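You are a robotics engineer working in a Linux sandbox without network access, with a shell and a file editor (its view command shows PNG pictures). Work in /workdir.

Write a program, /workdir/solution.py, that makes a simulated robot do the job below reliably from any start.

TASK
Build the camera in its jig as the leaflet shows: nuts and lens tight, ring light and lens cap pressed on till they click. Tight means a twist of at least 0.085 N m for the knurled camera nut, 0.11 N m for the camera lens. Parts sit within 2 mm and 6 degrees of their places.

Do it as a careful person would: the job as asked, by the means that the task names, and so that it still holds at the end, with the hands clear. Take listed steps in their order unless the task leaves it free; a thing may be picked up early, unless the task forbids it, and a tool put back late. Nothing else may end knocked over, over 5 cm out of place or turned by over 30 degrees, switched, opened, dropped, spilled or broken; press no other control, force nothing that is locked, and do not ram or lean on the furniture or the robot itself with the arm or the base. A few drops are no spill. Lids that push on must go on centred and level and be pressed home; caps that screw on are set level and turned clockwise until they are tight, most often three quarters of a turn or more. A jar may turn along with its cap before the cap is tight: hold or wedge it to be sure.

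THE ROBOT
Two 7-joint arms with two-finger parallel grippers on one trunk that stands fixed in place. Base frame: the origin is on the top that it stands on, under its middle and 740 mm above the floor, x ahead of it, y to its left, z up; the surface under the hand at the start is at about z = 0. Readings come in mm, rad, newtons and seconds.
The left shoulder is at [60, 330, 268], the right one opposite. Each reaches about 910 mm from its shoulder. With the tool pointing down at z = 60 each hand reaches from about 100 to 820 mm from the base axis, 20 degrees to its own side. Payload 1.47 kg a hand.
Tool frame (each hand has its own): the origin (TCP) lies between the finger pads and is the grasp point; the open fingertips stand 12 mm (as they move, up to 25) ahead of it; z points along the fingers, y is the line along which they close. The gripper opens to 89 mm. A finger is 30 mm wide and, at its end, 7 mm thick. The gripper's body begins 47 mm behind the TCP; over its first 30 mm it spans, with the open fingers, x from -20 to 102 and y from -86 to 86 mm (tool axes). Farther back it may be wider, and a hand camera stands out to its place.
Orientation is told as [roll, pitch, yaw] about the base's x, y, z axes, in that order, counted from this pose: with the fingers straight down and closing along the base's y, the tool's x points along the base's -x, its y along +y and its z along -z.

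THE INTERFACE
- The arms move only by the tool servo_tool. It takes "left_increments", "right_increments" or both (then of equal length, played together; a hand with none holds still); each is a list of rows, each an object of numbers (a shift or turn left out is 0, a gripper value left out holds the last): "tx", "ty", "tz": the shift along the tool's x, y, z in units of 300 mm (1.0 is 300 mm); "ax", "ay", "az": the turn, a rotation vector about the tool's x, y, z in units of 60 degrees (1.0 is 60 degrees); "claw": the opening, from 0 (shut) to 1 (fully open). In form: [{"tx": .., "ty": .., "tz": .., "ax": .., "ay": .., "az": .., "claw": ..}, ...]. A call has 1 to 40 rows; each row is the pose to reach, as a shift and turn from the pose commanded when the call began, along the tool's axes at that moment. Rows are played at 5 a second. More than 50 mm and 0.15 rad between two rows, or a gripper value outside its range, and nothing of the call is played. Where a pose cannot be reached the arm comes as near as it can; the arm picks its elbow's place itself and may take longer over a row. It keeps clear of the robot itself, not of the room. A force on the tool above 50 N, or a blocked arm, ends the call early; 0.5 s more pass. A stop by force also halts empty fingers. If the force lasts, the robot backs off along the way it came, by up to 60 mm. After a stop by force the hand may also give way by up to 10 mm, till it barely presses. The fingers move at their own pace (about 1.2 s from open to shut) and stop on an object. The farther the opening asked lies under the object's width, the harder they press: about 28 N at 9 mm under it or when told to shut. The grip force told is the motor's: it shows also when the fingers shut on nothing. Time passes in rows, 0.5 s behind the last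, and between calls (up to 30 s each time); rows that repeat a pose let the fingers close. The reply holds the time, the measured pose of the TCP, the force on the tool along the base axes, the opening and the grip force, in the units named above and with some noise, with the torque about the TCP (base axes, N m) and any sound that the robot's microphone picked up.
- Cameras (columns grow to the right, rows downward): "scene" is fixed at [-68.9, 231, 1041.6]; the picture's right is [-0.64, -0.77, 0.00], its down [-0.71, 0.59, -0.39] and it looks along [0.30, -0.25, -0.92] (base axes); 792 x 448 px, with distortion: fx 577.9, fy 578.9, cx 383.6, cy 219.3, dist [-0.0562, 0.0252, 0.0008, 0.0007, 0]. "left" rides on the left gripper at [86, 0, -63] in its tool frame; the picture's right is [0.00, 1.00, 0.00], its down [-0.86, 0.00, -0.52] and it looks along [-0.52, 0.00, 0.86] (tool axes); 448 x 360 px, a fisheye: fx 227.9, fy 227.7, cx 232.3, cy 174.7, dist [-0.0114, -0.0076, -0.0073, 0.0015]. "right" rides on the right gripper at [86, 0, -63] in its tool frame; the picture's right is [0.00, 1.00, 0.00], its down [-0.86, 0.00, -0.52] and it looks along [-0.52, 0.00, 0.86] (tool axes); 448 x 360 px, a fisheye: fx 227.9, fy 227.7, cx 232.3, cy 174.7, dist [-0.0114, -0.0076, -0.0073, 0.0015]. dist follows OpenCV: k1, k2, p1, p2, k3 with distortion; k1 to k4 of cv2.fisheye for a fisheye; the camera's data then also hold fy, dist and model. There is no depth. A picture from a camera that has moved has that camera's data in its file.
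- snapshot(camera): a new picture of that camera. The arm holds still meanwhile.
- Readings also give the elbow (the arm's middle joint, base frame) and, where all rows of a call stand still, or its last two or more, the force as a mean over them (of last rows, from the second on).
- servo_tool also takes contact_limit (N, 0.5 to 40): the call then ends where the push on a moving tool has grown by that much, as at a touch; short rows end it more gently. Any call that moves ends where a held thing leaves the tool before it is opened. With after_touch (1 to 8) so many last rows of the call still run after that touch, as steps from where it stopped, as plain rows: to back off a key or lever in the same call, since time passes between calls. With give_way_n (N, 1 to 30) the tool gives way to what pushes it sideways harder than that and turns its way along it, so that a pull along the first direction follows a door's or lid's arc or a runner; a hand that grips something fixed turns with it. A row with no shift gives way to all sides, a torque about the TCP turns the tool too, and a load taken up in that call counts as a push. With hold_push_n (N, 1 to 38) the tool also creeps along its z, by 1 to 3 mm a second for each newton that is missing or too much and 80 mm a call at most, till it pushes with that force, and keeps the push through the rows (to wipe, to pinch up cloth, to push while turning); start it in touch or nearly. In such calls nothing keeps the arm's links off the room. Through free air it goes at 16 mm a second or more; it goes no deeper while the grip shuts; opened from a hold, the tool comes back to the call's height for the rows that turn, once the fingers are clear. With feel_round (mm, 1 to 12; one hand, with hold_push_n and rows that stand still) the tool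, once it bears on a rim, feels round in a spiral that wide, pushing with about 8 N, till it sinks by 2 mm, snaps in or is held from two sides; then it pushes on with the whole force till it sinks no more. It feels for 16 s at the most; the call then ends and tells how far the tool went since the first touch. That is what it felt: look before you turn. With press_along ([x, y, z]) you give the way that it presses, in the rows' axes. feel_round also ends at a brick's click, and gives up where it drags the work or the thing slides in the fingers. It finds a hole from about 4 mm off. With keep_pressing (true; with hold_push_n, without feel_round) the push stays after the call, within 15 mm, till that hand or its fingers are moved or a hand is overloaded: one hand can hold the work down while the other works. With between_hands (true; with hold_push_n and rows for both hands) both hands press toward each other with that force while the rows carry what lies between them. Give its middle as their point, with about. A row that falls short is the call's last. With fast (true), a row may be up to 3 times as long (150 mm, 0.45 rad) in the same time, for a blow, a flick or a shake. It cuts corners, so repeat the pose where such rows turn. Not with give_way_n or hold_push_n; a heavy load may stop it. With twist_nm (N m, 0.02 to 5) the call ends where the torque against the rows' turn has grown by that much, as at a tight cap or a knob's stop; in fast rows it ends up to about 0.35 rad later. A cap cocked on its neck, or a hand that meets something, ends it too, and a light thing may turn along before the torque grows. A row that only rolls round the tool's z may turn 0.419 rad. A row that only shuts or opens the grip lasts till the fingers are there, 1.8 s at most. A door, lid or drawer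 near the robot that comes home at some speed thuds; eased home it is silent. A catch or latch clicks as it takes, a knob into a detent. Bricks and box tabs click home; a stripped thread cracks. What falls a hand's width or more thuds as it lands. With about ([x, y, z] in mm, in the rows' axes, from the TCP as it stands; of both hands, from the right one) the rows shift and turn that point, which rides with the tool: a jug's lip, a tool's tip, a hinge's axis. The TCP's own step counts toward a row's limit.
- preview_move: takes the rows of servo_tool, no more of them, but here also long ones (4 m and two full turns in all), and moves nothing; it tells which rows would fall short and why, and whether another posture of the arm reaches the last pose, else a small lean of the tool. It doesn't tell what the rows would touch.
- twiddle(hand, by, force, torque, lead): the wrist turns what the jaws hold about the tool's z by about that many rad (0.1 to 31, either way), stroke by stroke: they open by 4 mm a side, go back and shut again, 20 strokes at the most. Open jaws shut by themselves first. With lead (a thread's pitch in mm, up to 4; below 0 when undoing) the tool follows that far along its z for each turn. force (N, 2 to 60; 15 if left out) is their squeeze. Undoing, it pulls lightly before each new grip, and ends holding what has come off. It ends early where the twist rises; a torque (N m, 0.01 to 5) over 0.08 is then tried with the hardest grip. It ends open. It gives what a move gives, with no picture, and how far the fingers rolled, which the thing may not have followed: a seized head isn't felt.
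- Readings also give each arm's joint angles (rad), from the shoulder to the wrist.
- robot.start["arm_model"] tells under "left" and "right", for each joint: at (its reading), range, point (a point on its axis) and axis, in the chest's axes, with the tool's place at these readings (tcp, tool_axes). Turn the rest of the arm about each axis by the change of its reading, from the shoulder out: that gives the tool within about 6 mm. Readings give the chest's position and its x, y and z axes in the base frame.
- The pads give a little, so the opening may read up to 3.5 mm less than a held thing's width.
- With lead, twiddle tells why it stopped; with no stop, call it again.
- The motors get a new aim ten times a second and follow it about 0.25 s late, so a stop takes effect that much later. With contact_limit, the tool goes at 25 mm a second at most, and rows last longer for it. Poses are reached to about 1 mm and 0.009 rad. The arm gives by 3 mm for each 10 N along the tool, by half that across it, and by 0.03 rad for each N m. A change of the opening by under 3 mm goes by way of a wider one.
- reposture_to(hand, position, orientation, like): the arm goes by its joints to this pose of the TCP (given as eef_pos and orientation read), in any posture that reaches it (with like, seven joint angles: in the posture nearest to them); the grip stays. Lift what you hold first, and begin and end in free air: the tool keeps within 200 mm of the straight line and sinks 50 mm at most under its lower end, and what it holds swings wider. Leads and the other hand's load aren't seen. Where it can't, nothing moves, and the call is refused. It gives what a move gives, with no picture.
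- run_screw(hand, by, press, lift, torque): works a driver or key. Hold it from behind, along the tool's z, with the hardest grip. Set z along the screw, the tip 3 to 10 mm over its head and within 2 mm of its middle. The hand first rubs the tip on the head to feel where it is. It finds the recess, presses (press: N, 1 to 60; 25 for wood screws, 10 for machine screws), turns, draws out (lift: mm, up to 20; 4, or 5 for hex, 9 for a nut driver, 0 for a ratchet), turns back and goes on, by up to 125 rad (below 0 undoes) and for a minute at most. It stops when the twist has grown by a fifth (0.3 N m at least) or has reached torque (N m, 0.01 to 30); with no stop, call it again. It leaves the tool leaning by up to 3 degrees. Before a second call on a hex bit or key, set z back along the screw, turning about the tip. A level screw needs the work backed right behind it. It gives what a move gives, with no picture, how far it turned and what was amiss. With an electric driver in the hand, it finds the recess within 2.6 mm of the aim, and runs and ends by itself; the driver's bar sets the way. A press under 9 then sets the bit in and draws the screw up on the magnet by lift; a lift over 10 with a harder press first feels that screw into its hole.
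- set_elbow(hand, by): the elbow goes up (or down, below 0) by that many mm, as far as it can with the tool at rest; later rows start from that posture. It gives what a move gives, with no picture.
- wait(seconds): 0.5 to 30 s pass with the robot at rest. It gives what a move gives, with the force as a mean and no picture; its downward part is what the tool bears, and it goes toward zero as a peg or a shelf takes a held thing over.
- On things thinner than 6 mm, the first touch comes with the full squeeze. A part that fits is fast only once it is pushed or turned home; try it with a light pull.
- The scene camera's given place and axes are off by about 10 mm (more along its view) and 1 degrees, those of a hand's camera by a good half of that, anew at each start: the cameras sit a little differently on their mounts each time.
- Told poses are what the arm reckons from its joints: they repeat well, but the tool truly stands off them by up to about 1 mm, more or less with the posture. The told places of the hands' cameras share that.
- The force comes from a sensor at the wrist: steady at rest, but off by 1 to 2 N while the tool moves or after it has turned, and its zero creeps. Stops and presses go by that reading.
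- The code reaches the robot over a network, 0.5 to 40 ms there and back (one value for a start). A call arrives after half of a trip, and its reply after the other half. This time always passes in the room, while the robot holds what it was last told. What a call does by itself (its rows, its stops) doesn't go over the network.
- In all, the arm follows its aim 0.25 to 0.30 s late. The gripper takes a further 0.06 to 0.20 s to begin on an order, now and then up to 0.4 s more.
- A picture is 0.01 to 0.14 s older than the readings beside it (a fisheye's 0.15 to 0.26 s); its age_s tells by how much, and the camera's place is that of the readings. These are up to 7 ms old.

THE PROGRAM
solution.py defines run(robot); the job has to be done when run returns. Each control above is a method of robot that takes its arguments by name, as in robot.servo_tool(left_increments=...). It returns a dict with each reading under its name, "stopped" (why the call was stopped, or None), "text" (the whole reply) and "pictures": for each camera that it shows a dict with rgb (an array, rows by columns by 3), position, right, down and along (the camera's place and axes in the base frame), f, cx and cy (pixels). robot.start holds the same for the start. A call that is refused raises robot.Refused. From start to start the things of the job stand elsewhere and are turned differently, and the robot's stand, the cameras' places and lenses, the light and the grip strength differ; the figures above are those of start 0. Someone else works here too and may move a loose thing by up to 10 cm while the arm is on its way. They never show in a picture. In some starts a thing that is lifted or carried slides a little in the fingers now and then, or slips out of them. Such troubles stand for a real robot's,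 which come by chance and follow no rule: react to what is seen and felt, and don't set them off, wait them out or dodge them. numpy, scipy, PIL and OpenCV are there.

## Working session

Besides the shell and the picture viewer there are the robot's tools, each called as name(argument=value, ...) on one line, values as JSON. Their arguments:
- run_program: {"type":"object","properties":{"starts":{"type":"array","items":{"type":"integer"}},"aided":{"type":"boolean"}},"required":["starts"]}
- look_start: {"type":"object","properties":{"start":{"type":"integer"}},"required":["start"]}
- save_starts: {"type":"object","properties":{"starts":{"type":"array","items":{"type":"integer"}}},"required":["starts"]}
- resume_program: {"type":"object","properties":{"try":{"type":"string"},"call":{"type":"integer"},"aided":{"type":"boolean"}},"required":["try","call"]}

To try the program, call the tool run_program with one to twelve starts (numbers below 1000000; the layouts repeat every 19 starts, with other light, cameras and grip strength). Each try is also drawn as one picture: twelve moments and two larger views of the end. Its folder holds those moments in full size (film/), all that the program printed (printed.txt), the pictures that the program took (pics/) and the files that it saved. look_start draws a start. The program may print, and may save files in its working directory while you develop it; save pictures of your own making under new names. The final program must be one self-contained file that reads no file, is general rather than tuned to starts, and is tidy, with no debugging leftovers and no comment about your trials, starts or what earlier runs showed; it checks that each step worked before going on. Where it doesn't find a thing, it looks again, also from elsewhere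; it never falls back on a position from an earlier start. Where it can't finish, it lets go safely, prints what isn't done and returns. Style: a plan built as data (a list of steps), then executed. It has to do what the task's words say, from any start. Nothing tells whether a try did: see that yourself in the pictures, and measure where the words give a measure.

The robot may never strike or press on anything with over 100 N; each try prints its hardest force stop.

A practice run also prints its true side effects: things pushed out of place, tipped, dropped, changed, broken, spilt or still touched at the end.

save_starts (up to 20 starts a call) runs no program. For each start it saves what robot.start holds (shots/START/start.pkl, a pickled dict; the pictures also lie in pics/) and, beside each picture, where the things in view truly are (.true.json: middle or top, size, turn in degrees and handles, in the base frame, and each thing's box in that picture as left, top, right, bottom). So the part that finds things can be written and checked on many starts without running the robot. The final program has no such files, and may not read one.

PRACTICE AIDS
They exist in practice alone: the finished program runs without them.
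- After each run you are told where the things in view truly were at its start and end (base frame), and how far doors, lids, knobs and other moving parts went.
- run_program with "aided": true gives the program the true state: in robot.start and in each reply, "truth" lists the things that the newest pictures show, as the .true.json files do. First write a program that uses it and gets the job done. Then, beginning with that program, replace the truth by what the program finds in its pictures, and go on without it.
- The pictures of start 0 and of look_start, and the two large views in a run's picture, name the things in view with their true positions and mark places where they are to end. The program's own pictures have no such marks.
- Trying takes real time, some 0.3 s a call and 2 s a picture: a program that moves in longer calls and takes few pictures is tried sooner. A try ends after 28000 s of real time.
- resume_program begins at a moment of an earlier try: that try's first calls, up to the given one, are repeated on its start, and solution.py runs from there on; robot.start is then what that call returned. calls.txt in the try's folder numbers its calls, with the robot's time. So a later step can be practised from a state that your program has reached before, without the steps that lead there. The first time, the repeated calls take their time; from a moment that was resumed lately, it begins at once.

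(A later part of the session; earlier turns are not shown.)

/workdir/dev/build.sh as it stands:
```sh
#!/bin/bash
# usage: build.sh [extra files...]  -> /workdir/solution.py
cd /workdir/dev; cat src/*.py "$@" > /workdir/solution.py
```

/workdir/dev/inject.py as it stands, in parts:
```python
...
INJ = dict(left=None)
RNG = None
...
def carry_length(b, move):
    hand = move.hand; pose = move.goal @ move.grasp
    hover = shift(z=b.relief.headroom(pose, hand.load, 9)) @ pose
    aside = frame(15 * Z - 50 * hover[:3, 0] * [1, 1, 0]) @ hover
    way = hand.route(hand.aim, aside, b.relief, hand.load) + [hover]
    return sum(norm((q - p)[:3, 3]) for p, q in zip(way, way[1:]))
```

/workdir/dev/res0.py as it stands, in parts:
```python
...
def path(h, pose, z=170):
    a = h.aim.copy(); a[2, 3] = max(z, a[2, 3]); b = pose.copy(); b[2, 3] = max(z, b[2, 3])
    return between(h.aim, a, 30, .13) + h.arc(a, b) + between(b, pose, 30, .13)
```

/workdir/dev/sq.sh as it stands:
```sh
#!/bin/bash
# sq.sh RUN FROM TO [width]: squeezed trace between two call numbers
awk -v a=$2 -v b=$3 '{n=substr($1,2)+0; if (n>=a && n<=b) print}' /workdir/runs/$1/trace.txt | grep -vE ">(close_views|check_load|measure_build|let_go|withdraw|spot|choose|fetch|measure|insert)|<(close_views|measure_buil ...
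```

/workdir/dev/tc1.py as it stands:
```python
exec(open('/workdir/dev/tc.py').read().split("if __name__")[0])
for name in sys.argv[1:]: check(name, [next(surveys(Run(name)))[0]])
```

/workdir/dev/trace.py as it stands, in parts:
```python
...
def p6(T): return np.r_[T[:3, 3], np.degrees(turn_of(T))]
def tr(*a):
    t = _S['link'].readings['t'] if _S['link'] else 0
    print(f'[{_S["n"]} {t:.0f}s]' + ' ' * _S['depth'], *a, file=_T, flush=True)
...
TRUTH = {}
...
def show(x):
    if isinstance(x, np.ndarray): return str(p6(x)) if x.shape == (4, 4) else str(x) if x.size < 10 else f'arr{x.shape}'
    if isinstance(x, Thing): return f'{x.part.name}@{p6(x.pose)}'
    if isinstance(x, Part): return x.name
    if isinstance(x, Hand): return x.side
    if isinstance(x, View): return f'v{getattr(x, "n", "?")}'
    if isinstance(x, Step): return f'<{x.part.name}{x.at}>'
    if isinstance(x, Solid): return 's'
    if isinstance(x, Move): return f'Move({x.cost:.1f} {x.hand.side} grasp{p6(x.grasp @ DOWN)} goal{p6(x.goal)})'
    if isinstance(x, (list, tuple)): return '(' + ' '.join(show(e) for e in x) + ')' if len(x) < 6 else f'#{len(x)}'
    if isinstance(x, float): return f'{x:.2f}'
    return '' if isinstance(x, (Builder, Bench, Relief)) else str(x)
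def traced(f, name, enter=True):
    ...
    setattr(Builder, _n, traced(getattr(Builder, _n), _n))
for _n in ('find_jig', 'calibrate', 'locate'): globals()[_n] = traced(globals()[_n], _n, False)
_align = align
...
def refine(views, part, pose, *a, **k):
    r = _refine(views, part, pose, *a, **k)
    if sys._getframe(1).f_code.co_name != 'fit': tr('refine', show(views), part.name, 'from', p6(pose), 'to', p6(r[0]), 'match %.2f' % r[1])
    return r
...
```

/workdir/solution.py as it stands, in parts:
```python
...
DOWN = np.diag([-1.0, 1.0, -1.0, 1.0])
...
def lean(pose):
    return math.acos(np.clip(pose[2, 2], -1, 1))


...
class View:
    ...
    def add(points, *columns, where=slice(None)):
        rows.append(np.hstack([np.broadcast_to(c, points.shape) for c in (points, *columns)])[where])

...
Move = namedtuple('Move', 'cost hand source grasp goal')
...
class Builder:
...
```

```bash
cd /workdir/dev; python - <<'EOF'
s = open('trace.py').read()
s = s.replace("""for _n in ('find_jig', 'calibrate', 'locate'): globals()[_n] = traced(globals()[_n], _n, False)""",
"""for _n in ('find_jig', 'calibrate'): globals()[_n] = traced(globals()[_n], _n, False)
_locate = locate
def locate(views, part, place, *a, **k):
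    r = _locate(views, part, place, *a, **k)
    if r[1] > .42: tr('locate', show(views), part.name, place, a[1:], 'to', p6(r[0]), 'match %.2f' % r[1])
    return r
TRUE_NAMES = {'shell':'camera shell','power board':'power board','sensor board':'sensor board','ring light':'ring light','lens cap':'lens cap','lens':'camera lens','infrared filter':'infrared filter','nut':'knurled camera nut','front plate':'front plate','spacer':'board spacer'}
def truth_of(thing):
    T = [t for t in TRUTH.get('last') or [] if t['name'] == TRUE_NAMES.get(thing.part.name)]
    t = min(T, key=lambda t: norm(t['centre'] - thing.middle), default=None)
    return '' if not t else ' true%s/%s err%s' % (t['centre'], t.get('tilt'), (thing.middle - t['centre']).round())""")
s = s.replace("if sys._getframe(1).f_code.co_name != 'fit': tr('refine'", "if 'measure' in (sys._getframe(1).f_code.co_name, sys._getframe(2).f_code.co_name): tr('refine'")
s = s.replace("""return f'{x.part.name}@{p6(x.pose)}'""", """return f'{x.part.name}@{p6(x.pose)} lean{math.degrees(lean(x.pose)):.0f}' + truth_of(x)""")
s = s.replace("""return f'Move({x.cost:.1f} {x.hand.side} grasp{p6(x.grasp @ DOWN)} goal{p6(x.goal)})'""", """return f'Move({x.cost:.1f} {x.hand.side} w{x.grip.width} grasp{p6(x.grasp @ DOWN)} toollean{math.degrees(lean(x.source @ x.grasp @ DOWN)):.0f}/{math.degrees(lean(x.goal @ x.grasp @ DOWN)):.0f} goal{p6(x.goal)} lean{math.degrees(lean(x.goal)):.0f})'""")
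open('trace.py', 'w').write(s)
EOF
cat > inj2.py <<'EOF'


# ---- dev: one injected drop per step, with the real recovery
_insert = Builder.insert; DONE = set()
def insert(self, step, move):
    global RNG
    if RNG is None: RNG = np.random.default_rng(int(self.link.robot.start['pictures']['scene']['rgb'].sum()) % 1000003 + 1)
    if id(step) not in DONE:
        DONE.add(id(step)); INJ['left'] = RNG.uniform(0, carry_length(self, move) - 5)
    try: return _insert(self, step, move)
    finally: INJ['left'] = None
Builder.insert = insert
EOF
./build.sh trace.py inject.py inj2.py; python -c "
import ast; ast.parse(open('/workdir/solution.py').read())
import sys; sys.path.insert(0,'/tmp'); import os; os.chdir('/tmp'); exec(open('/workdir/solution.py').read()); print('ok')"; python -m pyflakes ../solution.py 2>&1 | head; cat o1.txt; awk 'length > 120 {print FILENAME": "FNR}' src/*.py
```

```text
ok
python3.13: No module named pyflakes
026_start10 | 77 | 28s | missing | []
026_start12 | 77 | 40s | missing | []
026_start14 | 77 | 34s | missing | []
026_start17 | 77 | 96s | missing | []
026_start18 | 77 | 33s | missing | []
src/30_vision.py: 52
src/50_calib.py: 45
src/60_grasp.py: 40
src/60_grasp.py: 98
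src/70_build.py: 68
src/70_build.py: 314
```

```bash
cd /workdir/dev
sleep 200; cat o1.txt
```

```text
026_start10 | 77 | 28s | missing | []
026_start12 | 77 | 40s | missing | []
026_start14 | 77 | 34s | missing | []
026_start17 | 77 | 96s | missing | []
026_start18 | 77 | 33s | missing | []
026_start23 | 77 | 27s | missing | []
025_start1 | 77 | 29s | missing | []
025_start2 | 79 | 25s | missing | [] | spacer [271.5   73.36  13.91] err [0.5  1.36 5.91] lean 0/0
025_start5 | 77 | 38s | missing | []
025_start6 | 77 | 52s | missing | []
025_start8 | 77 | 28s | missing | []
025_start13 | 77 | 26s | missing | []
```

run_program(starts=[38,39,40,41,42,43,44,45,46,47,48,49], aided=true)

```text
start 38: the program ran to its end; ended at 1346 s after 825 calls; force stops 0; side effects: none; picture: runs/028_start38/film.png
truly, at the start (base frame, mm): power board middle [417.0, 329.0, 21.0], turned -90.0 degrees; board spacer middle [263.0, 153.0, 8.0], turned -112.0 degrees; board spacer middle [443.0, 153.0, 8.0], turned 68.0 degrees; sensor board middle [417.0, 241.0, 18.0], turned -90.0 degrees; camera shell middle [200.0, 292.0, 17.0], turned 155.0 degrees; front plate middle [509.0, -200.0, 11.0], turned -110.0 degrees; infrared filter middle [251.0, 8.0, 6.0], turned -23.0 degrees; knurled camera nut middle [235.0, 52.0, 8.0], turned -19.0 degrees; knurled camera nut middle [148.0, 53.0, 8.0], turned -35.0 degrees; camera lens middle [124.0, -180.0, 25.0], turned -4.0 degrees; ring light middle [203.0, -65.0, 6.0], turned 6.0 degrees; lens cap middle [453.0, 65.0, 6.0], turned -8.0 degrees; camera leaflet middle [609.0, 110.0, 133.0], turned -94.0 degrees; camera board tray middle [355.0, 285.0, 8.0], turned -90.0 degrees; camera back middle [355.0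, 80.0, 47.0], turned -90.0 degrees; camera jig middle [355.0, 80.0, 11.0], turned -90.0 degrees
truly, at the end (base frame, mm): power board middle [356.0, 79.0, 41.0], turned -90.0 degrees; board spacer middle [337.0, 99.0, 45.0], turned -174.0 degrees; board spacer middle [375.0, 61.0, 45.0], turned 69.0 degrees; sensor board middle [365.0, 139.0, 21.0], turned -90.0 degrees; camera shell middle [200.0, 292.0, 17.0], turned 155.0 degrees; front plate middle [509.0, -200.0, 11.0], turned -110.0 degrees; infrared filter middle [251.0, 8.0, 6.0], turned -23.0 degrees; knurled camera nut middle [235.0, 52.0, 8.0], turned -19.0 degrees; knurled camera nut middle [148.0, 53.0, 8.0], turned -35.0 degrees; camera lens middle [124.0, -180.0, 25.0], turned -4.0 degrees; ring light middle [203.0, -65.0, 6.0], turned 6.0 degrees; lens cap middle [453.0, 65.0, 6.0], turned -8.0 degrees; white plug middle [315.0, 519.0, 7.0], turned -180.0 degrees; white plug middle [275.0, 519.0, 7.0], turned -180.0 degrees; red plug middle [350.0, 519.0, 7.0], turned -180.0 degrees; green plug middle [240.0, 519.0, 7.0], turned -180.0 degrees
Trying again: the left arm was stopped: injected drop.
Trying again: the left arm was stopped: injected drop.
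Trying again: the left arm was stopped: injected drop.
Trying again: the left arm was stopped: injected drop.
Trying again: the fingers did not close on the sensor board.
Trying again: the fingers did not close on the sensor board.
Trying again: the fingers did not close on the sensor board.
Trying again: the fingers did not close on the sensor board.
Trying again: the fingers did not close on the sensor board.
Trying again: the fingers did not close on the sensor board.
Trying again: the fingers did not close on the sensor board.
Trying again: the fingers did not close on the sensor board.
Stopped: the fingers did not close on the sensor board. Not done: sensor board, shell, front plate, nut, nut, infrared filter, lens, ring light, lens cap.

start 39: the program ran to its end; ended at 1042 s after 601 calls; force stops 2, the hardest at 60 N; side effects: none; picture: runs/028_start39/film.png
truly, at the start (base frame, mm): power board middle [379.0, 278.0, 21.0], turned -92.0 degrees; board spacer middle [256.0, 372.0, 8.0], turned 113.0 degrees; board spacer middle [51.0, 226.0, 8.0], turned 96.0 degrees; sensor board middle [376.0, 190.0, 18.0], turned -92.0 degrees; camera shell middle [303.0, 237.0, 22.0], turned -92.0 degrees; front plate middle [299.0, 155.0, 15.0], turned 156.0 degrees; infrared filter middle [321.0, -316.0, 6.0], turned -52.0 degrees; knurled camera nut middle [407.0, -4.0, 8.0], turned 4.0 degrees; knurled camera nut middle [386.0, -74.0, 8.0], turned 99.0 degrees; camera lens middle [228.0, -117.0, 30.0], turned -7.0 degrees; ring light middle [372.0, -221.0, 11.0], turned -97.0 degrees; lens cap middle [314.0, -120.0, 11.0], turned -133.0 degrees; camera leaflet middle [578.0, 51.0, 133.0], turned -89.0 degrees; camera optics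 tray middle [305.0, -175.0, 8.0], turned -90.0 degrees; camera board tray middle [315.0, 236.0, 8.0], turned -92.0 degrees; camera back middle [305.0, 30.0, 47.0], turned -90.0 degrees
truly, at the end (base frame, mm): power board middle [125.0, 26.0, 6.0], turned 27.0 degrees; board spacer middle [256.0, 372.0, 8.0], turned 113.0 degrees; board spacer middle [51.0, 226.0, 8.0], turned 96.0 degrees; sensor board middle [376.0, 190.0, 18.0], turned -92.0 degrees; camera shell middle [303.0, 237.0, 22.0], turned -92.0 degrees; front plate middle [299.0, 155.0, 15.0], turned 156.0 degrees; infrared filter middle [321.0, -316.0, 6.0], turned -52.0 degrees; knurled camera nut middle [407.0, -4.0, 8.0], turned 4.0 degrees; knurled camera nut middle [386.0, -74.0, 8.0], turned 99.0 degrees; camera lens middle [228.0, -117.0, 30.0], turned -7.0 degrees; ring light middle [372.0, -221.0, 11.0], turned -97.0 degrees; lens cap middle [314.0, -120.0, 11.0], turned -133.0 degrees; red plug middle [300.0, 469.0, 7.0], turned -180.0 degrees; yellow lead middle [245.0, -557.0, 2.0]; red lead middle [320.0, 587.0, 2.0]; red plug middle [340.0, 469.0, 7.0], turned -180.0 degrees
Trying again: the left arm was stopped: injected drop.
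Trying again: the fingers did not close on the power board.
Trying again: the fingers did not close on the power board.
Trying again: the right arm was stopped: stopped in row 1 (right hand): the held thing left the tool; the commanded pose is now the measured one.
Trying again: the left arm was stopped: stopped in row 4 (left hand): the held thing left the tool; the commanded pose is now the measured one.
Trying again: the fingers did not close on the power board.
Trying again: the fingers did not close on the power board.
Trying again: the fingers did not close on the power board.
Trying again: the fingers did not close on the power board.
Stopped: the fingers did not close on the power board. Not done: power board, spacer, spacer, sensor board, shell, front plate, nut, nut, infrared filter, lens, ring light, lens cap.

start 40: the program ran to its end; ended at 1505 s after 900 calls; force stops 0; side effects: none; picture: runs/028_start40/film.png
truly, at the start (base frame, mm): power board middle [417.0, 329.0, 21.0], turned -90.0 degrees; board spacer middle [327.0, 212.0, 13.0], turned 73.0 degrees; board spacer middle [271.0, 71.0, 8.0], turned 104.0 degrees; sensor board middle [417.0, 241.0, 18.0], turned -90.0 degrees; camera shell middle [192.0, 316.0, 17.0], turned -68.0 degrees; front plate middle [378.0, -66.0, 18.0], turned -116.0 degrees; infrared filter middle [440.0, -280.0, 6.0], turned 18.0 degrees; knurled camera nut middle [197.0, -87.0, 8.0], turned -50.0 degrees; knurled camera nut middle [471.0, 158.0, 8.0], turned 142.0 degrees; camera lens middle [247.0, 5.0, 25.0], turned -115.0 degrees; ring light middle [196.0, 108.0, 6.0], turned 18.0 degrees; lens cap middle [69.0, -146.0, 6.0], turned 176.0 degrees; camera optics tray middle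 [355.0, -125.0, 8.0], turned -90.0 degrees; camera back middle [355.0, 80.0, 47.0], turned -90.0 degrees; camera board tray middle [355.0, 285.0, 8.0], turned -90.0 degrees; camera jig middle [355.0, 80.0, 11.0], turned -90.0 degrees
truly, at the end (base frame, mm): power board middle [355.0, 80.0, 41.0], turned -89.0 degrees; board spacer middle [337.0, 99.0, 45.0], turned 172.0 degrees; board spacer middle [374.0, 61.0, 45.0], turned 137.0 degrees; sensor board middle [372.0, 145.0, 19.0], turned -89.0 degrees; camera shell middle [192.0, 316.0, 17.0], turned -68.0 degrees; front plate middle [378.0, -66.0, 18.0], turned -116.0 degrees; infrared filter middle [440.0, -280.0, 6.0], turned 18.0 degrees; knurled camera nut middle [197.0, -87.0, 8.0], turned -50.0 degrees; knurled camera nut middle [471.0, 158.0, 8.0], turned 142.0 degrees; camera lens middle [247.0, 5.0, 25.0], turned -115.0 degrees; ring light middle [196.0, 108.0, 6.0], turned 18.0 degrees; lens cap middle [69.0, -146.0, 6.0], turned 176.0 degrees; white plug middle [315.0, 519.0, 7.0], turned -180.0 degrees; white plug middle [275.0, 519.0, 7.0], turned 180.0 degrees; red plug middle [350.0, 519.0, 7.0], turned 180.0 degrees; yellow lead middle [295.0, -507.0, 2.0]
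Trying again: the left arm was stopped: injected drop.
Trying again: the left arm was stopped: injected drop.
Trying again: the left arm was stopped: injected drop.
Trying again: the left arm was stopped: injected drop.
Trying again: the fingers did not close on the sensor board.
Trying again: the fingers did not close on the sensor board.
Trying again: the fingers did not close on the sensor board.
Trying again: the fingers did not close on the sensor board.
Trying again: the fingers did not close on the sensor board.
Trying again: the fingers did not close on the sensor board.
Trying again: the fingers did not close on the sensor board.
Trying again: the fingers did not close on the sensor board.
Stopped: the fingers did not close on the sensor board. Not done: sensor board, shell, front plate, nut, nut, infrared filter, lens, ring light, lens cap.

start 41: the program ran to its end; ended at 1071 s after 631 calls; force stops 0; side effects: none; picture: runs/028_start41/film.png
truly, at the start (base frame, mm): power board middle [317.0, 229.0, 21.0], turned -90.0 degrees; board spacer middle [368.0, 317.0, 8.0], turned 106.0 degrees; board spacer middle [379.0, -47.0, 8.0], turned -36.0 degrees; sensor board middle [317.0, 141.0, 18.0], turned -90.0 degrees; camera shell middle [243.0, 185.0, 22.0], turned -90.0 degrees; front plate middle [171.0, -319.0, 15.0], turned -176.0 degrees; infrared filter middle [218.0, -196.0, 11.0], turned -13.0 degrees; knurled camera nut middle [76.0, -32.0, 8.0], turned -13.0 degrees; knurled camera nut middle [42.0, -253.0, 8.0], turned 13.0 degrees; camera lens middle [121.0, -183.0, 25.0], turned 91.0 degrees; ring light middle [360.0, -398.0, 6.0], turned -38.0 degrees; lens cap middle [235.0, -394.0, 6.0], turned 125.0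 degrees; camera leaflet middle [520.0, 31.0, 133.0], turned -90.0 degrees; camera board tray middle [255.0, 185.0, 8.0], turned -90.0 degrees; camera back middle [255.0, -20.0, 47.0], turned -90.0 degrees; camera optics tray middle [255.0, -225.0, 8.0], turned -90.0 degrees
truly, at the end (base frame, mm): power board middle [356.0, -56.0, 6.0], turned 169.0 degrees; board spacer middle [368.0, 317.0, 8.0], turned 106.0 degrees; board spacer middle [390.0, -47.0, 8.0], turned -35.0 degrees; sensor board middle [317.0, 141.0, 18.0], turned -90.0 degrees; camera shell middle [243.0, 185.0, 22.0], turned -90.0 degrees; front plate middle [171.0, -319.0, 15.0], turned -176.0 degrees; infrared filter middle [218.0, -196.0, 11.0], turned -13.0 degrees; knurled camera nut middle [42.0, -253.0, 8.0], turned 13.0 degrees; camera lens middle [121.0, -183.0, 25.0], turned 91.0 degrees; ring light middle [360.0, -398.0, 6.0], turned -38.0 degrees; lens cap middle [235.0, -394.0, 6.0], turned 125.0 degrees; red lead middle [270.0, 537.0, 2.0]; yellow plug middle [215.0, -489.0, 7.0], turned 0.0 degrees; red plug middle [290.0, 419.0, 7.0], turned -180.0 degrees; white lead middle [195.0, 537.0, 2.0]; red plug middle [250.0, 419.0, 7.0], turned -180.0 degrees
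Trying again: the left arm was stopped: injected drop.
Trying again: the fingers did not close on the power board.
Trying again: the fingers did not close on the power board.
Trying again: the fingers did not close on the power board.
Trying again: the fingers did not close on the power board.
Trying again: the fingers did not close on the power board.
Trying again: the fingers did not close on the power board.
Trying again: the fingers did not close on the power board.
Trying again: the fingers did not close on the power board.
Stopped: the fingers did not close on the power board. Not done: power board, spacer, spacer, sensor board, shell, front plate, nut, nut, infrared filter, lens, ring light, lens cap.

start 42: the program ran to its end; ended at 2609 s after 1229 calls; force stops 0; side effects: none; picture: runs/028_start42/film.png
truly, at the start (base frame, mm): power board middle [428.0, 241.0, 21.0], turned -91.0 degrees; board spacer middle [256.0, 79.0, 8.0], turned -32.0 degrees; board spacer middle [274.0, -83.0, 8.0], turned 115.0 degrees; sensor board middle [425.0, 153.0, 18.0], turned -91.0 degrees; camera shell middle [193.0, 213.0, 17.0], turned -167.0 degrees; front plate middle [460.0, -303.0, 16.0], turned -23.0 degrees; infrared filter middle [204.0, 31.0, 6.0], turned -154.0 degrees; knurled camera nut middle [169.0, -48.0, 8.0], turned 105.0 degrees; knurled camera nut middle [268.0, -358.0, 8.0], turned -149.0 degrees; camera lens middle [343.0, -357.0, 25.0], turned -44.0 degrees; ring light middle [139.0, -216.0, 6.0], turned 107.0 degrees; lens cap middle [449.0, -93.0, 6.0], turned -129.0 degrees; camera board tray middle [365.0, 199.0, 8.0], turned -91.0 degrees; camera optics tray middle [355.0, -225.0, 8.0], turned -90.0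 degrees; camera back middle [355.0, -20.0, 47.0], turned -90.0 degrees; camera jig middle [355.0, -20.0, 11.0], turned -90.0 degrees
truly, at the end (base frame, mm): power board middle [356.0, -21.0, 41.0], turned -90.0 degrees; board spacer middle [337.0, -2.0, 45.0], turned -14.0 degrees; sensor board middle [356.0, -20.0, 56.0], turned -89.0 degrees; camera shell middle [193.0, 213.0, 17.0], turned -167.0 degrees; front plate middle [460.0, -303.0, 16.0], turned -23.0 degrees; infrared filter middle [204.0, 31.0, 6.0], turned -154.0 degrees; knurled camera nut middle [169.0, -48.0, 8.0], turned 105.0 degrees; knurled camera nut middle [268.0, -358.0, 8.0], turned -149.0 degrees; camera lens middle [343.0, -357.0, 25.0], turned -44.0 degrees; ring light middle [139.0, -216.0, 6.0], turned 107.0 degrees; lens cap middle [449.0, -93.0, 6.0], turned -129.0 degrees; yellow plug middle [315.0, -489.0, 7.0], turned 0.0 degrees; white lead middle [295.0, 537.0, 2.0]; yellow plug middle [275.0, -489.0, 7.0], turned 0.0 degrees; blue plug middle [240.0, -489.0, 7.0], turned 0.0 degrees; red lead middle [370.0, 537.0, 2.0]
Trying again: the left arm was stopped: injected drop.
Trying again: the power board is not where it was last seen.
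Trying again: the fingers did not close on the power board.
Trying again: the fingers did not close on the power board.
Trying again: the fingers met something on their way to the power board.
Trying again: the right arm was stopped: injected drop.
Trying again: the left arm was stopped: injected drop.
Trying again: the sensor board is not where it was last seen.
Trying again: the left arm was stopped: injected drop.
Trying again: the fingers did not close on the sensor board.
Trying again: the left arm was stopped: stopped in row 7 (left hand): the held thing left the tool; the commanded pose is now the measured one.
Trying again: the sensor board slid in the fingers.
Trying again: no free place for the sensor board was in reach.
Trying again: the sensor board is not where it was last seen.
Trying again: the sensor board was not found.
Trying again: no way was found to take the sensor board.
Stopped: the sensor board was not found. Not done: sensor board, shell, front plate, nut, nut, infrared filter, lens, ring light, lens cap.

start 43: the program ran to its end; ended at 1409 s after 783 calls; force stops 0; side effects: none; picture: runs/028_start43/film.png
truly, at the start (base frame, mm): power board middle [417.0, 229.0, 21.0], turned -90.0 degrees; board spacer middle [466.0, 3.0, 8.0], turned -10.0 degrees; board spacer middle [205.0, 126.0, 8.0], turned -52.0 degrees; sensor board middle [417.0, 141.0, 18.0], turned -90.0 degrees; camera shell middle [343.0, 185.0, 22.0], turned -90.0 degrees; front plate middle [494.0, -323.0, 11.0], turned 64.0 degrees; infrared filter middle [249.0, -121.0, 6.0], turned 151.0 degrees; knurled camera nut middle [353.0, -123.0, 8.0], turned -115.0 degrees; knurled camera nut middle [324.0, -383.0, 8.0], turned 129.0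 degrees; camera lens middle [151.0, -231.0, 25.0], turned -50.0 degrees; ring light middle [213.0, -16.0, 6.0], turned -98.0 degrees; lens cap middle [377.0, -276.0, 11.0], turned -105.0 degrees; camera board tray middle [355.0, 185.0, 8.0], turned -90.0 degrees; camera leaflet middle [615.0, 28.0, 133.0], turned -89.0 degrees; camera back middle [355.0, -20.0, 47.0], turned -90.0 degrees; camera jig middle [355.0, -20.0, 11.0], turned -90.0 degrees
truly, at the end (base frame, mm): power board middle [352.0, 340.0, 6.0], turned 152.0 degrees; board spacer middle [466.0, 3.0, 8.0], turned -10.0 degrees; board spacer middle [205.0, 126.0, 8.0], turned -52.0 degrees; sensor board middle [417.0, 141.0, 18.0], turned -90.0 degrees; camera shell middle [343.0, 185.0, 22.0], turned -90.0 degrees; front plate middle [494.0, -323.0, 11.0], turned 64.0 degrees; infrared filter middle [249.0, -121.0, 6.0], turned 151.0 degrees; knurled camera nut middle [353.0, -123.0, 8.0], turned -115.0 degrees; knurled camera nut middle [324.0, -383.0, 8.0], turned 129.0 degrees; camera lens middle [151.0, -231.0, 25.0], turned -50.0 degrees; ring light middle [213.0, -16.0, 6.0], turned -98.0 degrees; lens cap middle [377.0, -276.0, 11.0], turned -105.0 degrees; yellow plug middle [315.0, -489.0, 7.0], turned 0.0 degrees; yellow plug middle [275.0, -489.0, 7.0], turned 0.0 degrees; white lead middle [295.0, 537.0, 2.0]; blue plug middle [240.0, -489.0, 7.0], turned 0.0 degrees
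Trying again: the left arm was stopped: injected drop.
Trying again: no way was found to take the power board.
Trying again: the fingers did not close on the power board.
Trying again: the fingers did not close on the power board.
Trying again: the fingers did not close on the power board.
Trying again: the fingers did not close on the power board.
Trying again: the fingers did not close on the power board.
Trying again: the fingers did not close on the power board.
Trying again: the fingers did not close on the power board.
Stopped: the fingers did not close on the power board. Not done: power board, spacer, spacer, sensor board, shell, front plate, nut, nut, infrared filter, lens, ring light, lens cap.

start 44: the program ran to its end; ended at 2351 s after 1058 calls; force stops 0; side effects: none; picture: runs/028_start44/film.png
truly, at the start (base frame, mm): power board middle [367.0, 279.0, 21.0], turned -90.0 degrees; board spacer middle [244.0, 304.0, 13.0], turned -109.0 degrees; board spacer middle [212.0, 212.0, 13.0], turned -112.0 degrees; sensor board middle [367.0, 191.0, 18.0], turned -90.0 degrees; camera shell middle [299.0, 187.0, 22.0], turned -179.0 degrees; front plate middle [181.0, 30.0, 7.0], turned 29.0 degrees; infrared filter middle [444.0, -254.0, 6.0], turned -105.0 degrees; knurled camera nut middle [141.0, 133.0, 8.0], turned -70.0 degrees; knurled camera nut middle [328.0, -317.0, 8.0], turned 163.0 degrees; camera lens middle [313.0, -208.0, 30.0], turned 56.0 degrees; ring light middle [59.0, -207.0, 6.0], turned 3.0 degrees; lens cap middle [165.0, 76.0, 6.0], turned 163.0 degrees; camera leaflet middle [565.0, 0.0, 133.0], turned -89.0 degrees; camera board tray middle [305.0, 235.0, 8.0], turned -90.0 degrees; camera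 back middle [305.0, 30.0, 47.0], turned -90.0 degrees; camera optics tray middle [305.0, -175.0, 8.0], turned -90.0 degrees
truly, at the end (base frame, mm): power board middle [305.0, 29.0, 41.0], turned -90.0 degrees; board spacer middle [325.0, 11.0, 45.0], turned 177.0 degrees; board spacer middle [297.0, 13.0, 42.0], turned -85.0 degrees; sensor board middle [367.0, 191.0, 18.0], turned -90.0 degrees; camera shell middle [299.0, 187.0, 22.0], turned -179.0 degrees; front plate middle [181.0, 30.0, 7.0], turned 29.0 degrees; infrared filter middle [444.0, -254.0, 6.0], turned -105.0 degrees; knurled camera nut middle [141.0, 133.0, 8.0], turned -70.0 degrees; knurled camera nut middle [328.0, -317.0, 8.0], turned 163.0 degrees; camera lens middle [313.0, -208.0, 30.0], turned 56.0 degrees; ring light middle [59.0, -207.0, 6.0], turned 3.0 degrees; lens cap middle [165.0, 76.0, 6.0], turned 163.0 degrees; red plug middle [300.0, 469.0, 7.0], turned 180.0 degrees; red lead middle [320.0, 587.0, 2.0]; red plug middle [340.0, 469.0, 7.0], turned -180.0 degrees; yellow lead middle [245.0, -557.0, 2.0]
Trying again: the left arm was stopped: injected drop.
Trying again: the right arm was stopped: injected drop.
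Trying again: no way was found to take the spacer.
Trying again: the spacer is not where it was last seen.
Trying again: the spacer is not where it was last seen.
Trying again: the spacer is not where it was last seen.
Trying again: the spacer is not where it was last seen.
Trying again: the spacer is not where it was last seen.
Trying again: the spacer was not found.
Trying again: no way was found to take the spacer.
Trying again: the spacer is not where it was last seen.
Trying again: the spacer is not where it was last seen.
Stopped: the spacer was not found. Not done: spacer, sensor board, shell, front plate, nut, nut, infrared filter, lens, ring light, lens cap.

start 45: the program ran to its end; ended at 1316 s after 825 calls; force stops 1, the hardest at 50 N; side effects: none; picture: runs/028_start45/film.png
truly, at the start (base frame, mm): power board middle [374.0, 222.0, 21.0], turned -90.0 degrees; board spacer middle [288.0, 289.0, 8.0], turned -146.0 degrees; board spacer middle [232.0, 259.0, 13.0], turned -17.0 degrees; sensor board middle [374.0, 134.0, 18.0], turned -90.0 degrees; camera shell middle [370.0, 322.0, 17.0], turned 11.0 degrees; front plate middle [337.0, -244.0, 12.0], turned 90.0 degrees; infrared filter middle [201.0, -365.0, 6.0], turned 177.0 degrees; knurled camera nut middle [311.0, -328.0, 8.0], turned 18.0 degrees; knurled camera nut middle [339.0, -120.0, 8.0], turned -113.0 degrees; camera lens middle [122.0, -206.0, 25.0], turned -138.0 degrees; ring light middle [159.0, -66.0, 6.0], turned -163.0 degrees; lens cap middle [399.0, -376.0, 6.0], turned 136.0 degrees; camera leaflet middle [546.0, 103.0, 133.0], turned -90.0 degrees; camera back middle [305.0, -20.0, 47.0], turned -90.0 degrees; camera jig middle [305.0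, -20.0, 11.0], turned -90.0 degrees; camera board tray middle [312.0, 178.0, 8.0], turned -90.0 degrees
truly, at the end (base frame, mm): power board middle [305.0, -21.0, 41.0], turned -90.0 degrees; board spacer middle [286.0, -2.0, 45.0], turned 158.0 degrees; board spacer middle [325.0, -39.0, 45.0], turned 153.0 degrees; sensor board middle [486.0, -182.0, 3.0], turned -150.0 degrees; camera shell middle [370.0, 322.0, 17.0], turned 11.0 degrees; front plate middle [337.0, -244.0, 12.0], turned 90.0 degrees; infrared filter middle [201.0, -365.0, 6.0], turned 177.0 degrees; knurled camera nut middle [311.0, -328.0, 8.0], turned 18.0 degrees; knurled camera nut middle [339.0, -120.0, 8.0], turned -113.0 degrees; camera lens middle [122.0, -206.0, 25.0], turned -138.0 degrees; ring light middle [159.0, -66.0, 6.0], turned -163.0 degrees; lens cap middle [399.0, -376.0, 6.0], turned 136.0 degrees; red lead middle [320.0, 537.0, 2.0]; yellow plug middle [265.0, -489.0, 7.0], turned 0.0 degrees; white lead middle [245.0, 537.0, 2.0]; yellow plug middle [225.0, -489.0, 7.0], turned 0.0 degrees
Trying again: the left arm was stopped: injected drop.
Trying again: the right arm was stopped: injected drop.
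Trying again: the left arm was stopped: injected drop.
Trying again: the left arm was stopped: injected drop.
Trying again: no way was found to take the sensor board.
Trying again: the fingers did not close on the sensor board.
Trying again: the fingers did not close on the sensor board.
Trying again: the fingers did not close on the sensor board.
Trying again: the sensor board slid in the fingers.
Trying again: the fingers did not close on the sensor board.
Trying again: the fingers did not close on the sensor board.
Trying again: the fingers did not close on the sensor board.
Stopped: the fingers met something on their way to the sensor board. Not done: sensor board, shell, front plate, nut, nut, infrared filter, lens, ring light, lens cap.

start 46: the program ran to its end; ended at 3620 s after 1873 calls; force stops 0; side effects: none; picture: runs/028_start46/film.png
truly, at the start (base frame, mm): power board middle [367.0, 279.0, 21.0], turned -90.0 degrees; board spacer middle [273.0, 121.0, 8.0], turned -109.0 degrees; board spacer middle [471.0, 357.0, 8.0], turned 69.0 degrees; sensor board middle [367.0, 191.0, 18.0], turned -90.0 degrees; camera shell middle [388.0, 368.0, 17.0], turned 64.0 degrees; front plate middle [192.0, -53.0, 11.0], turned 176.0 degrees; infrared filter middle [133.0, 44.0, 6.0], turned 46.0 degrees; knurled camera nut middle [382.0, -104.0, 13.0], turned -78.0 degrees; knurled camera nut middle [105.0, -130.0, 8.0], turned -116.0 degrees; camera lens middle [38.0, -186.0, 25.0], turned -148.0 degrees; ring light middle [228.0, -295.0, 6.0], turned -61.0 degrees; lens cap middle [238.0, -159.0, 11.0], turned 68.0 degrees; camera board tray middle [305.0, 235.0, 8.0], turned -90.0 degrees; camera leaflet middle [565.0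, 3.0, 133.0], turned -90.0 degrees; red plug middle [340.0, 469.0, 7.0], turned -180.0 degrees; red plug middle [300.0, 469.0, 7.0], turned 180.0 degrees
truly, at the end (base frame, mm): camera shell middle [305.0, 30.0, 45.0], turned -89.0 degrees; front plate middle [306.0, 30.0, 68.0], turned -89.0 degrees; knurled camera nut middle [324.0, 11.0, 75.0], turned -59.0 degrees; knurled camera nut middle [286.0, 49.0, 75.0], turned 160.0 degrees; camera lens middle [306.0, 30.0, 93.0], turned -154.0 degrees; ring light middle [306.0, 30.0, 100.0], turned 78.0 degrees; lens cap middle [306.0, 30.0, 116.0], turned 2.0 degrees; red plug middle [300.0, 469.0, 7.0], turned 180.0 degrees; red plug middle [340.0, 469.0, 7.0], turned -180.0 degrees; red lead middle [320.0, 587.0, 2.0]; white plug middle [265.0, 469.0, 7.0], turned -180.0 degrees; yellow lead middle [245.0, -557.0, 2.0]; white lead middle [245.0, 587.0, 2.0]; yellow plug middle [265.0, -439.0, 7.0], turned 0.0 degrees; white plug middle [225.0, 469.0, 7.0], turned 180.0 degrees; yellow plug middle [225.0, -439.0, 7.0], turned 0.0 degrees
Trying again: the left arm was stopped: injected drop.
Trying again: the fingers did not close on the power board.
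Trying again: the power board slipped out of the fingers.
Trying again: the right arm was stopped: injected drop.
Trying again: the left arm was stopped: injected drop.
Trying again: the left arm was stopped: injected drop.
Trying again: the fingers did not close on the sensor board.
Trying again: the fingers did not close on the sensor board.
Trying again: the fingers did not close on the sensor board.
Trying again: the fingers did not close on the sensor board.
Trying again: the fingers did not close on the sensor board.
Trying again: the fingers did not close on the sensor board.
Trying again: the fingers did not close on the sensor board.
Trying again: the fingers did not close on the sensor board.
Trying again: the left arm was stopped: injected drop.
Trying again: the right arm was stopped: injected drop.
Trying again: the fingers met something on their way to the front plate.
Trying again: the right arm was stopped: injected drop.
Trying again: the right arm was stopped: injected drop.
Trying again: the left arm was stopped: injected drop.
Trying again: the right arm was stopped: injected drop.
Trying again: the right arm was stopped: injected drop.
Trying again: the right arm was stopped: injected drop.
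The camera is built.

start 47: the program ran to its end; ended at 1071 s after 640 calls; force stops 0; side effects: none; picture: runs/028_start47/film.png
truly, at the start (base frame, mm): power board middle [415.0, 239.0, 21.0], turned -89.0 degrees; board spacer middle [370.0, 358.0, 8.0], turned 41.0 degrees; board spacer middle [402.0, 77.0, 8.0], turned -160.0 degrees; sensor board middle [418.0, 151.0, 18.0], turned -89.0 degrees; camera shell middle [242.0, -17.0, 17.0], turned 130.0 degrees; front plate middle [309.0, -346.0, 12.0], turned 38.0 degrees; infrared filter middle [327.0, -184.0, 11.0], turned -93.0 degrees; knurled camera nut middle [411.0, -398.0, 8.0], turned -159.0 degrees; knurled camera nut middle [170.0, 17.0, 8.0], turned 74.0 degrees; camera lens middle [222.0, -268.0, 25.0], turned -129.0 degrees; ring light middle [428.0, -249.0, 11.0], turned -85.0 degrees; lens cap middle [181.0, -210.0, 6.0], turned 88.0 degrees; camera optics tray middle [355.0, -225.0, 8.0], turned -90.0 degrees; camera back middle [355.0, -20.0, 47.0], turned -90.0 degrees; camera jig middle [355.0, -20.0, 11.0], turned -90.0 degrees; camera board tray middle [355.0, 193.0, 8.0], turned -89.0 degrees
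truly, at the end (base frame, mm): power board middle [329.0, 172.0, 11.0], turned 142.0 degrees; board spacer middle [370.0, 358.0, 8.0], turned 41.0 degrees; board spacer middle [402.0, 77.0, 8.0], turned -160.0 degrees; sensor board middle [418.0, 151.0, 18.0], turned -89.0 degrees; camera shell middle [242.0, -17.0, 17.0], turned 130.0 degrees; front plate middle [309.0, -346.0, 12.0], turned 38.0 degrees; infrared filter middle [327.0, -184.0, 11.0], turned -93.0 degrees; knurled camera nut middle [411.0, -398.0, 8.0], turned -159.0 degrees; camera lens middle [222.0, -268.0, 25.0], turned -129.0 degrees; ring light middle [428.0, -249.0, 11.0], turned -85.0 degrees; lens cap middle [181.0, -210.0, 6.0], turned 88.0 degrees; white lead middle [295.0, 537.0, 2.0]; yellow plug middle [315.0, -489.0, 7.0], turned 0.0 degrees; yellow plug middle [275.0, -489.0, 7.0], turned 0.0 degrees; blue plug middle [240.0, -489.0, 7.0], turned 0.0 degrees; red lead middle [370.0, 537.0, 2.0]
Trying again: the left arm was stopped: injected drop.
Trying again: the fingers did not close on the power board.
Trying again: the fingers did not close on the power board.
Trying again: the fingers did not close on the power board.
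Trying again: the fingers did not close on the power board.
Trying again: the fingers did not close on the power board.
Trying again: the right arm was stopped: stopped in row 2 (right hand): the held thing left the tool; the commanded pose is now the measured one.
Trying again: the fingers did not close on the power board.
Trying again: the fingers did not close on the power board.
Stopped: the fingers did not close on the power board. Not done: power board, spacer, spacer, sensor board, shell, front plate, nut, nut, infrared filter, lens, ring light, lens cap.

start 48: the program ran to its end; ended at 1434 s after 877 calls; force stops 0; side effects: none; picture: runs/028_start48/film.png
truly, at the start (base frame, mm): power board middle [371.0, 196.0, 21.0], turned -91.0 degrees; board spacer middle [325.0, 30.0, 8.0], turned -125.0 degrees; board spacer middle [320.0, 104.0, 13.0], turned 17.0 degrees; sensor board middle [369.0, 108.0, 18.0], turned -91.0 degrees; camera shell middle [261.0, 198.0, 22.0], turned -80.0 degrees; front plate middle [236.0, -271.0, 12.0], turned -85.0 degrees; infrared filter middle [412.0, -168.0, 6.0], turned -41.0 degrees; knurled camera nut middle [182.0, -306.0, 8.0], turned -5.0 degrees; knurled camera nut middle [130.0, -16.0, 8.0], turned -169.0 degrees; camera lens middle [186.0, -148.0, 25.0], turned -77.0 degrees; ring light middle [107.0, -87.0, 6.0], turned 92.0 degrees; lens cap middle [328.0, -418.0, 6.0], turned 65.0 degrees; camera optics tray middle [305.0, -275.0, 8.0], turned -90.0 degrees; camera back middle [305.0, -70.0, 47.0], turned -90.0 degrees; camera board tray middle [308.0, 153.0, 8.0], turned -91.0 degrees; camera jig middle [305.0, -70.0, 11.0], turned -90.0 degrees
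truly, at the end (base frame, mm): power board middle [306.0, -71.0, 41.0], turned -90.0 degrees; board spacer middle [325.0, -89.0, 45.0], turned -102.0 degrees; board spacer middle [287.0, -52.0, 45.0], turned -66.0 degrees; sensor board middle [341.0, 30.0, 3.0], turned -87.0 degrees; camera shell middle [261.0, 198.0, 22.0], turned -80.0 degrees; front plate middle [236.0, -271.0, 12.0], turned -85.0 degrees; infrared filter middle [412.0, -168.0, 6.0], turned -41.0 degrees; knurled camera nut middle [182.0, -306.0, 8.0], turned -5.0 degrees; knurled camera nut middle [130.0, -16.0, 8.0], turned -169.0 degrees; camera lens middle [186.0, -148.0, 25.0], turned -77.0 degrees; ring light middle [107.0, -87.0, 6.0], turned 92.0 degrees; lens cap middle [328.0, -418.0, 6.0], turned 65.0 degrees; yellow plug middle [265.0, -539.0, 7.0], turned 0.0 degrees; red lead middle [320.0, 487.0, 2.0]; yellow plug middle [225.0, -539.0, 7.0], turned 0.0 degrees; white lead middle [245.0, 487.0, 2.0]
Trying again: the left arm was stopped: injected drop.
Trying again: the fingers did not close on the power board.
Trying again: the right arm was stopped: injected drop.
Trying again: the left arm was stopped: injected drop.
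Trying again: the left arm was stopped: injected drop.
Trying again: the fingers did not close on the sensor board.
Trying again: the fingers did not close on the sensor board.
Trying again: the fingers did not close on the sensor board.
Trying again: the fingers did not close on the sensor board.
Trying again: the fingers did not close on the sensor board.
Trying again: the fingers did not close on the sensor board.
Trying again: the fingers did not close on the sensor board.
Trying again: the fingers did not close on the sensor board.
Stopped: the fingers did not close on the sensor board. Not done: sensor board, shell, front plate, nut, nut, infrared filter, lens, ring light, lens cap.

start 49: the program ran to its end; ended at 1312 s after 802 calls; force stops 0; side effects: none; picture: runs/028_start49/film.png
truly, at the start (base frame, mm): power board middle [409.0, 331.0, 21.0], turned -84.0 degrees; board spacer middle [342.0, -9.0, 8.0], turned -176.0 degrees; board spacer middle [357.0, 411.0, 8.0], turned -56.0 degrees; sensor board middle [418.0, 243.0, 18.0], turned -84.0 degrees; camera shell middle [340.0, 280.0, 22.0], turned -84.0 degrees; front plate middle [305.0, -205.0, 15.0], turned 58.0 degrees; infrared filter middle [140.0, -199.0, 6.0], turned 118.0 degrees; knurled camera nut middle [446.0, -76.0, 13.0], turned -57.0 degrees; knurled camera nut middle [442.0, 63.0, 8.0], turned -68.0 degrees; camera lens middle [248.0, 112.0, 25.0], turned 156.0 degrees; ring light middle [206.0, -83.0, 6.0], turned 93.0 degrees; lens cap middle [477.0, 3.0, 6.0], turned -170.0 degrees; camera leaflet middle [627.0, 166.0, 133.0], turned -92.0 degrees; camera back middle [355.0, 80.0, 47.0], turned -90.0 degrees; camera jig middle [355.0, 80.0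, 11.0], turned -90.0 degrees; camera optics tray middle [355.0, -125.0, 8.0], turned -90.0 degrees
truly, at the end (base frame, mm): power board middle [355.0, 81.0, 41.0], turned -90.0 degrees; board spacer middle [375.0, 61.0, 45.0], turned -150.0 degrees; board spacer middle [336.0, 99.0, 45.0], turned 105.0 degrees; sensor board middle [211.0, 37.0, 3.0], turned -120.0 degrees; camera shell middle [340.0, 280.0, 22.0], turned -84.0 degrees; front plate middle [305.0, -205.0, 15.0], turned 58.0 degrees; infrared filter middle [140.0, -199.0, 6.0], turned 118.0 degrees; knurled camera nut middle [446.0, -76.0, 13.0], turned -57.0 degrees; knurled camera nut middle [442.0, 63.0, 8.0], turned -68.0 degrees; camera lens middle [248.0, 112.0, 25.0], turned 156.0 degrees; ring light middle [206.0, -83.0, 6.0], turned 93.0 degrees; lens cap middle [477.0, 3.0, 6.0], turned -170.0 degrees; white plug middle [315.0, 519.0, 7.0], turned -180.0 degrees; white plug middle [275.0, 519.0, 7.0], turned 180.0 degrees; red plug middle [350.0, 519.0, 7.0], turned 180.0 degrees; yellow lead middle [295.0, -507.0, 2.0]
Trying again: the left arm was stopped: injected drop.
Trying again: the left arm was stopped: injected drop.
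Trying again: the left arm was stopped: injected drop.
Trying again: the left arm was stopped: injected drop.
Trying again: the sensor board slid in the fingers.
Trying again: the fingers did not close on the sensor board.
Trying again: the fingers did not close on the sensor board.
Trying again: the fingers did not close on the sensor board.
Trying again: the fingers did not close on the sensor board.
Trying again: the fingers did not close on the sensor board.
Trying again: the fingers did not close on the sensor board.
Trying again: the fingers did not close on the sensor board.
Stopped: the fingers did not close on the sensor board. Not done: sensor board, shell, front plate, nut, nut, infrared filter, lens, ring light, lens cap.
```

```bash
cd /workdir/dev
grep -nE "INJECTED|>pick_up|!pick_up|<measure|<find_again" ../runs/028_start41/trace.txt | sed -E 's/ +/ /g; s/-?0\. /0 /g' | cut -c1-330 | head -12; n=$(grep -E ">pick_up" ../runs/028_start41/trace.txt | sed -n 2p | sed -E 's/\[([0-9]+) .*/\1/'); ./sq.sh 028_start41 $n $((n+12))
```

```text
112:[84 157s] <measure (power board@[316.66 229.02 14.95 0 0 -0.03] lean0 true[317.0, 229.0, 21.0]/0 err[0 0 -0.] True) 2s
113:[84 157s] >pick_up Move(2.2 left w48 grasp[ 0 0 18.22 0 0 180 ] toollean0/0 goal[254.6 -20.12 35. 0 0 0.1 ] lean0) power board@[316.66 229.02 14.95 0 0 -0.03] lean0 true[317.0, 229.0, 21.0]/0 err[0 0 -0.]
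128:[96 177s] INJECTED power board [254.82 -20.12 91.16 0 0 0.1 ]
154:[112 196s] <find_again power board@[351.55 -50.66 -0.87 0 0 88.12] lean0 true[351.0, -51.0, 6.0]/0 err[ 1. 0 -1.] 3s
168:[120 215s] <measure (power board@[350.03 -51.05 -0.77 0 0 87.93] lean0 true[351.0, -51.0, 6.0]/0 err[-1. 0 -1.] True) 2s
169:[120 215s] >pick_up Move(7.0 right w48 grasp[ 0 5. 23.22 0 0 90 ] toollean0/0 goal[254.6 -20.12 35. 0 0 0.1 ] lean0) power board@[350.03 -51.05 -0.77 0 0 87.93] lean0 true[351.0, -51.0, 6.0]/0 err[-1. 0 -1.]
177:[127 226s] !pick_up the fingers did not close on the power board
275:[182 323s] <measure (power board@[351.84 -49.9 0.45 0 0 88.04] lean0 true[352.0, -50.0, 6.0]/0 err[0 0 0.] True) 1s
276:[182 323s] >pick_up Move(3.6 left w48 grasp[ 0 5. 20.72 0 0 90 ] toollean0/0 goal[254.6 -20.12 35. 0 0 0.1 ] lean0) power board@[351.84 -49.9 0.45 0 0 88.04] lean0 true[352.0, -50.0, 6.0]/0 err[0 0 0.]
283:[188 333s] !pick_up the fingers did not close on the power board
369:[240 424s] <measure (power board@[350.05 -50.61 -0.04 0 0 88.47] lean0 true[351.0, -50.0, 6.0]/0 err[-1. -1. -0.] True) 2s
370:[240 424s] >pick_up Move(4.7 right w48 grasp[ 0 5. 20.72 0 0 90 ] toollean0/0 goal[254.6 -20.12 35. 0 0 0.1 ] lean0) power board@[350.05 -50.61 -0.04 0 0 88.47] lean0 true[351.0, -50.0, 6.0]/0 err[-1. -1. -0.]
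[120 215s] <measure (power board@[350.03 -51.05 -0.77 0 0 87.93] lean0 true[351.0, -51.0, 6.0]/0 err[-1. 0 -1.] True) 2s
[120 215s] >pick_up Move(7.0 right w48 grasp[ 0 5. 23.22 0 0 90 ] toollean0/0 goal[254.6 -20.12 35. 0 0 0.1 ] lean0) power board@[350.03 -51.05 -0.77 0 0 87.93] lean0 tru
[121 218s] .servo r 3 [346.8 -49.3 49. ] [0 0 3.11] F [0.2 0.2 0.7] gap 56.1 0.1 
[122 219s] .servo r 2 [345.4 -49.9 49.4] [0 0 3.11] F [-0.2 0.6 0.2] gap 56.1 0.2 
[123 221s] .servo r 7 {'contact_limit': 8} [345.2 -49.9 24.2] [0 0 3.11] F [-0.1 0.1 0.2] gap 56.1 0.1 
[124 222s] .servo r 2 [345.2 -49.9 24.2] [0 0 3.11] F [-0.2 -0.1 0.2] gap 56.1 0.1 
[125 223s] .servo r 2 [345.6 -51.3 22. ] [0 0 3.1] F [-0.1 0.1 0.4] gap 56.1 0.1 
[126 224s] .servo r 2 [344.8 -50.7 22.2] [0 0 3.11] F [ 0.3 -0.8 0.2] gap 56.1 0.1 
[127 226s] .servo r 3 [345.5 -49.9 25.3] [0 0 3.11] F [-1.4 -1.3 8.3] gap 38.1 27.2 
[127 226s] !pick_up the fingers did not close on the power board
[127 226s] !fetch the fingers did not close on the power board
[127 226s] >start_afresh 
[127 226s] >free_hands 
[128 228s] .servo r 3 [345.6 -50 25.3] [0 0 3.11] F [ 0.5 -0.2 -0.1] gap 45.6 0.1 
[130 230s] .servo r 3 [345. -51.2 45.9] [0 0 3.11] F [ 0.1 -0.8 -0.2] gap 45.6 0.0 
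[131 232s] .servo r 3 [345.1 -51.2 45.9] [0 0 3.11] F [-0.1 -0.9 -0.4] gap 88.7 0.0 
[131 232s] <free_hands False 
[131 232s] >survey 3.14
[132 238s] .servo r 28 [ 305.7 -536. 339.8] [ 0 0 2.44] F [0.1 0 0 ] gap 88.7 0.1 
```

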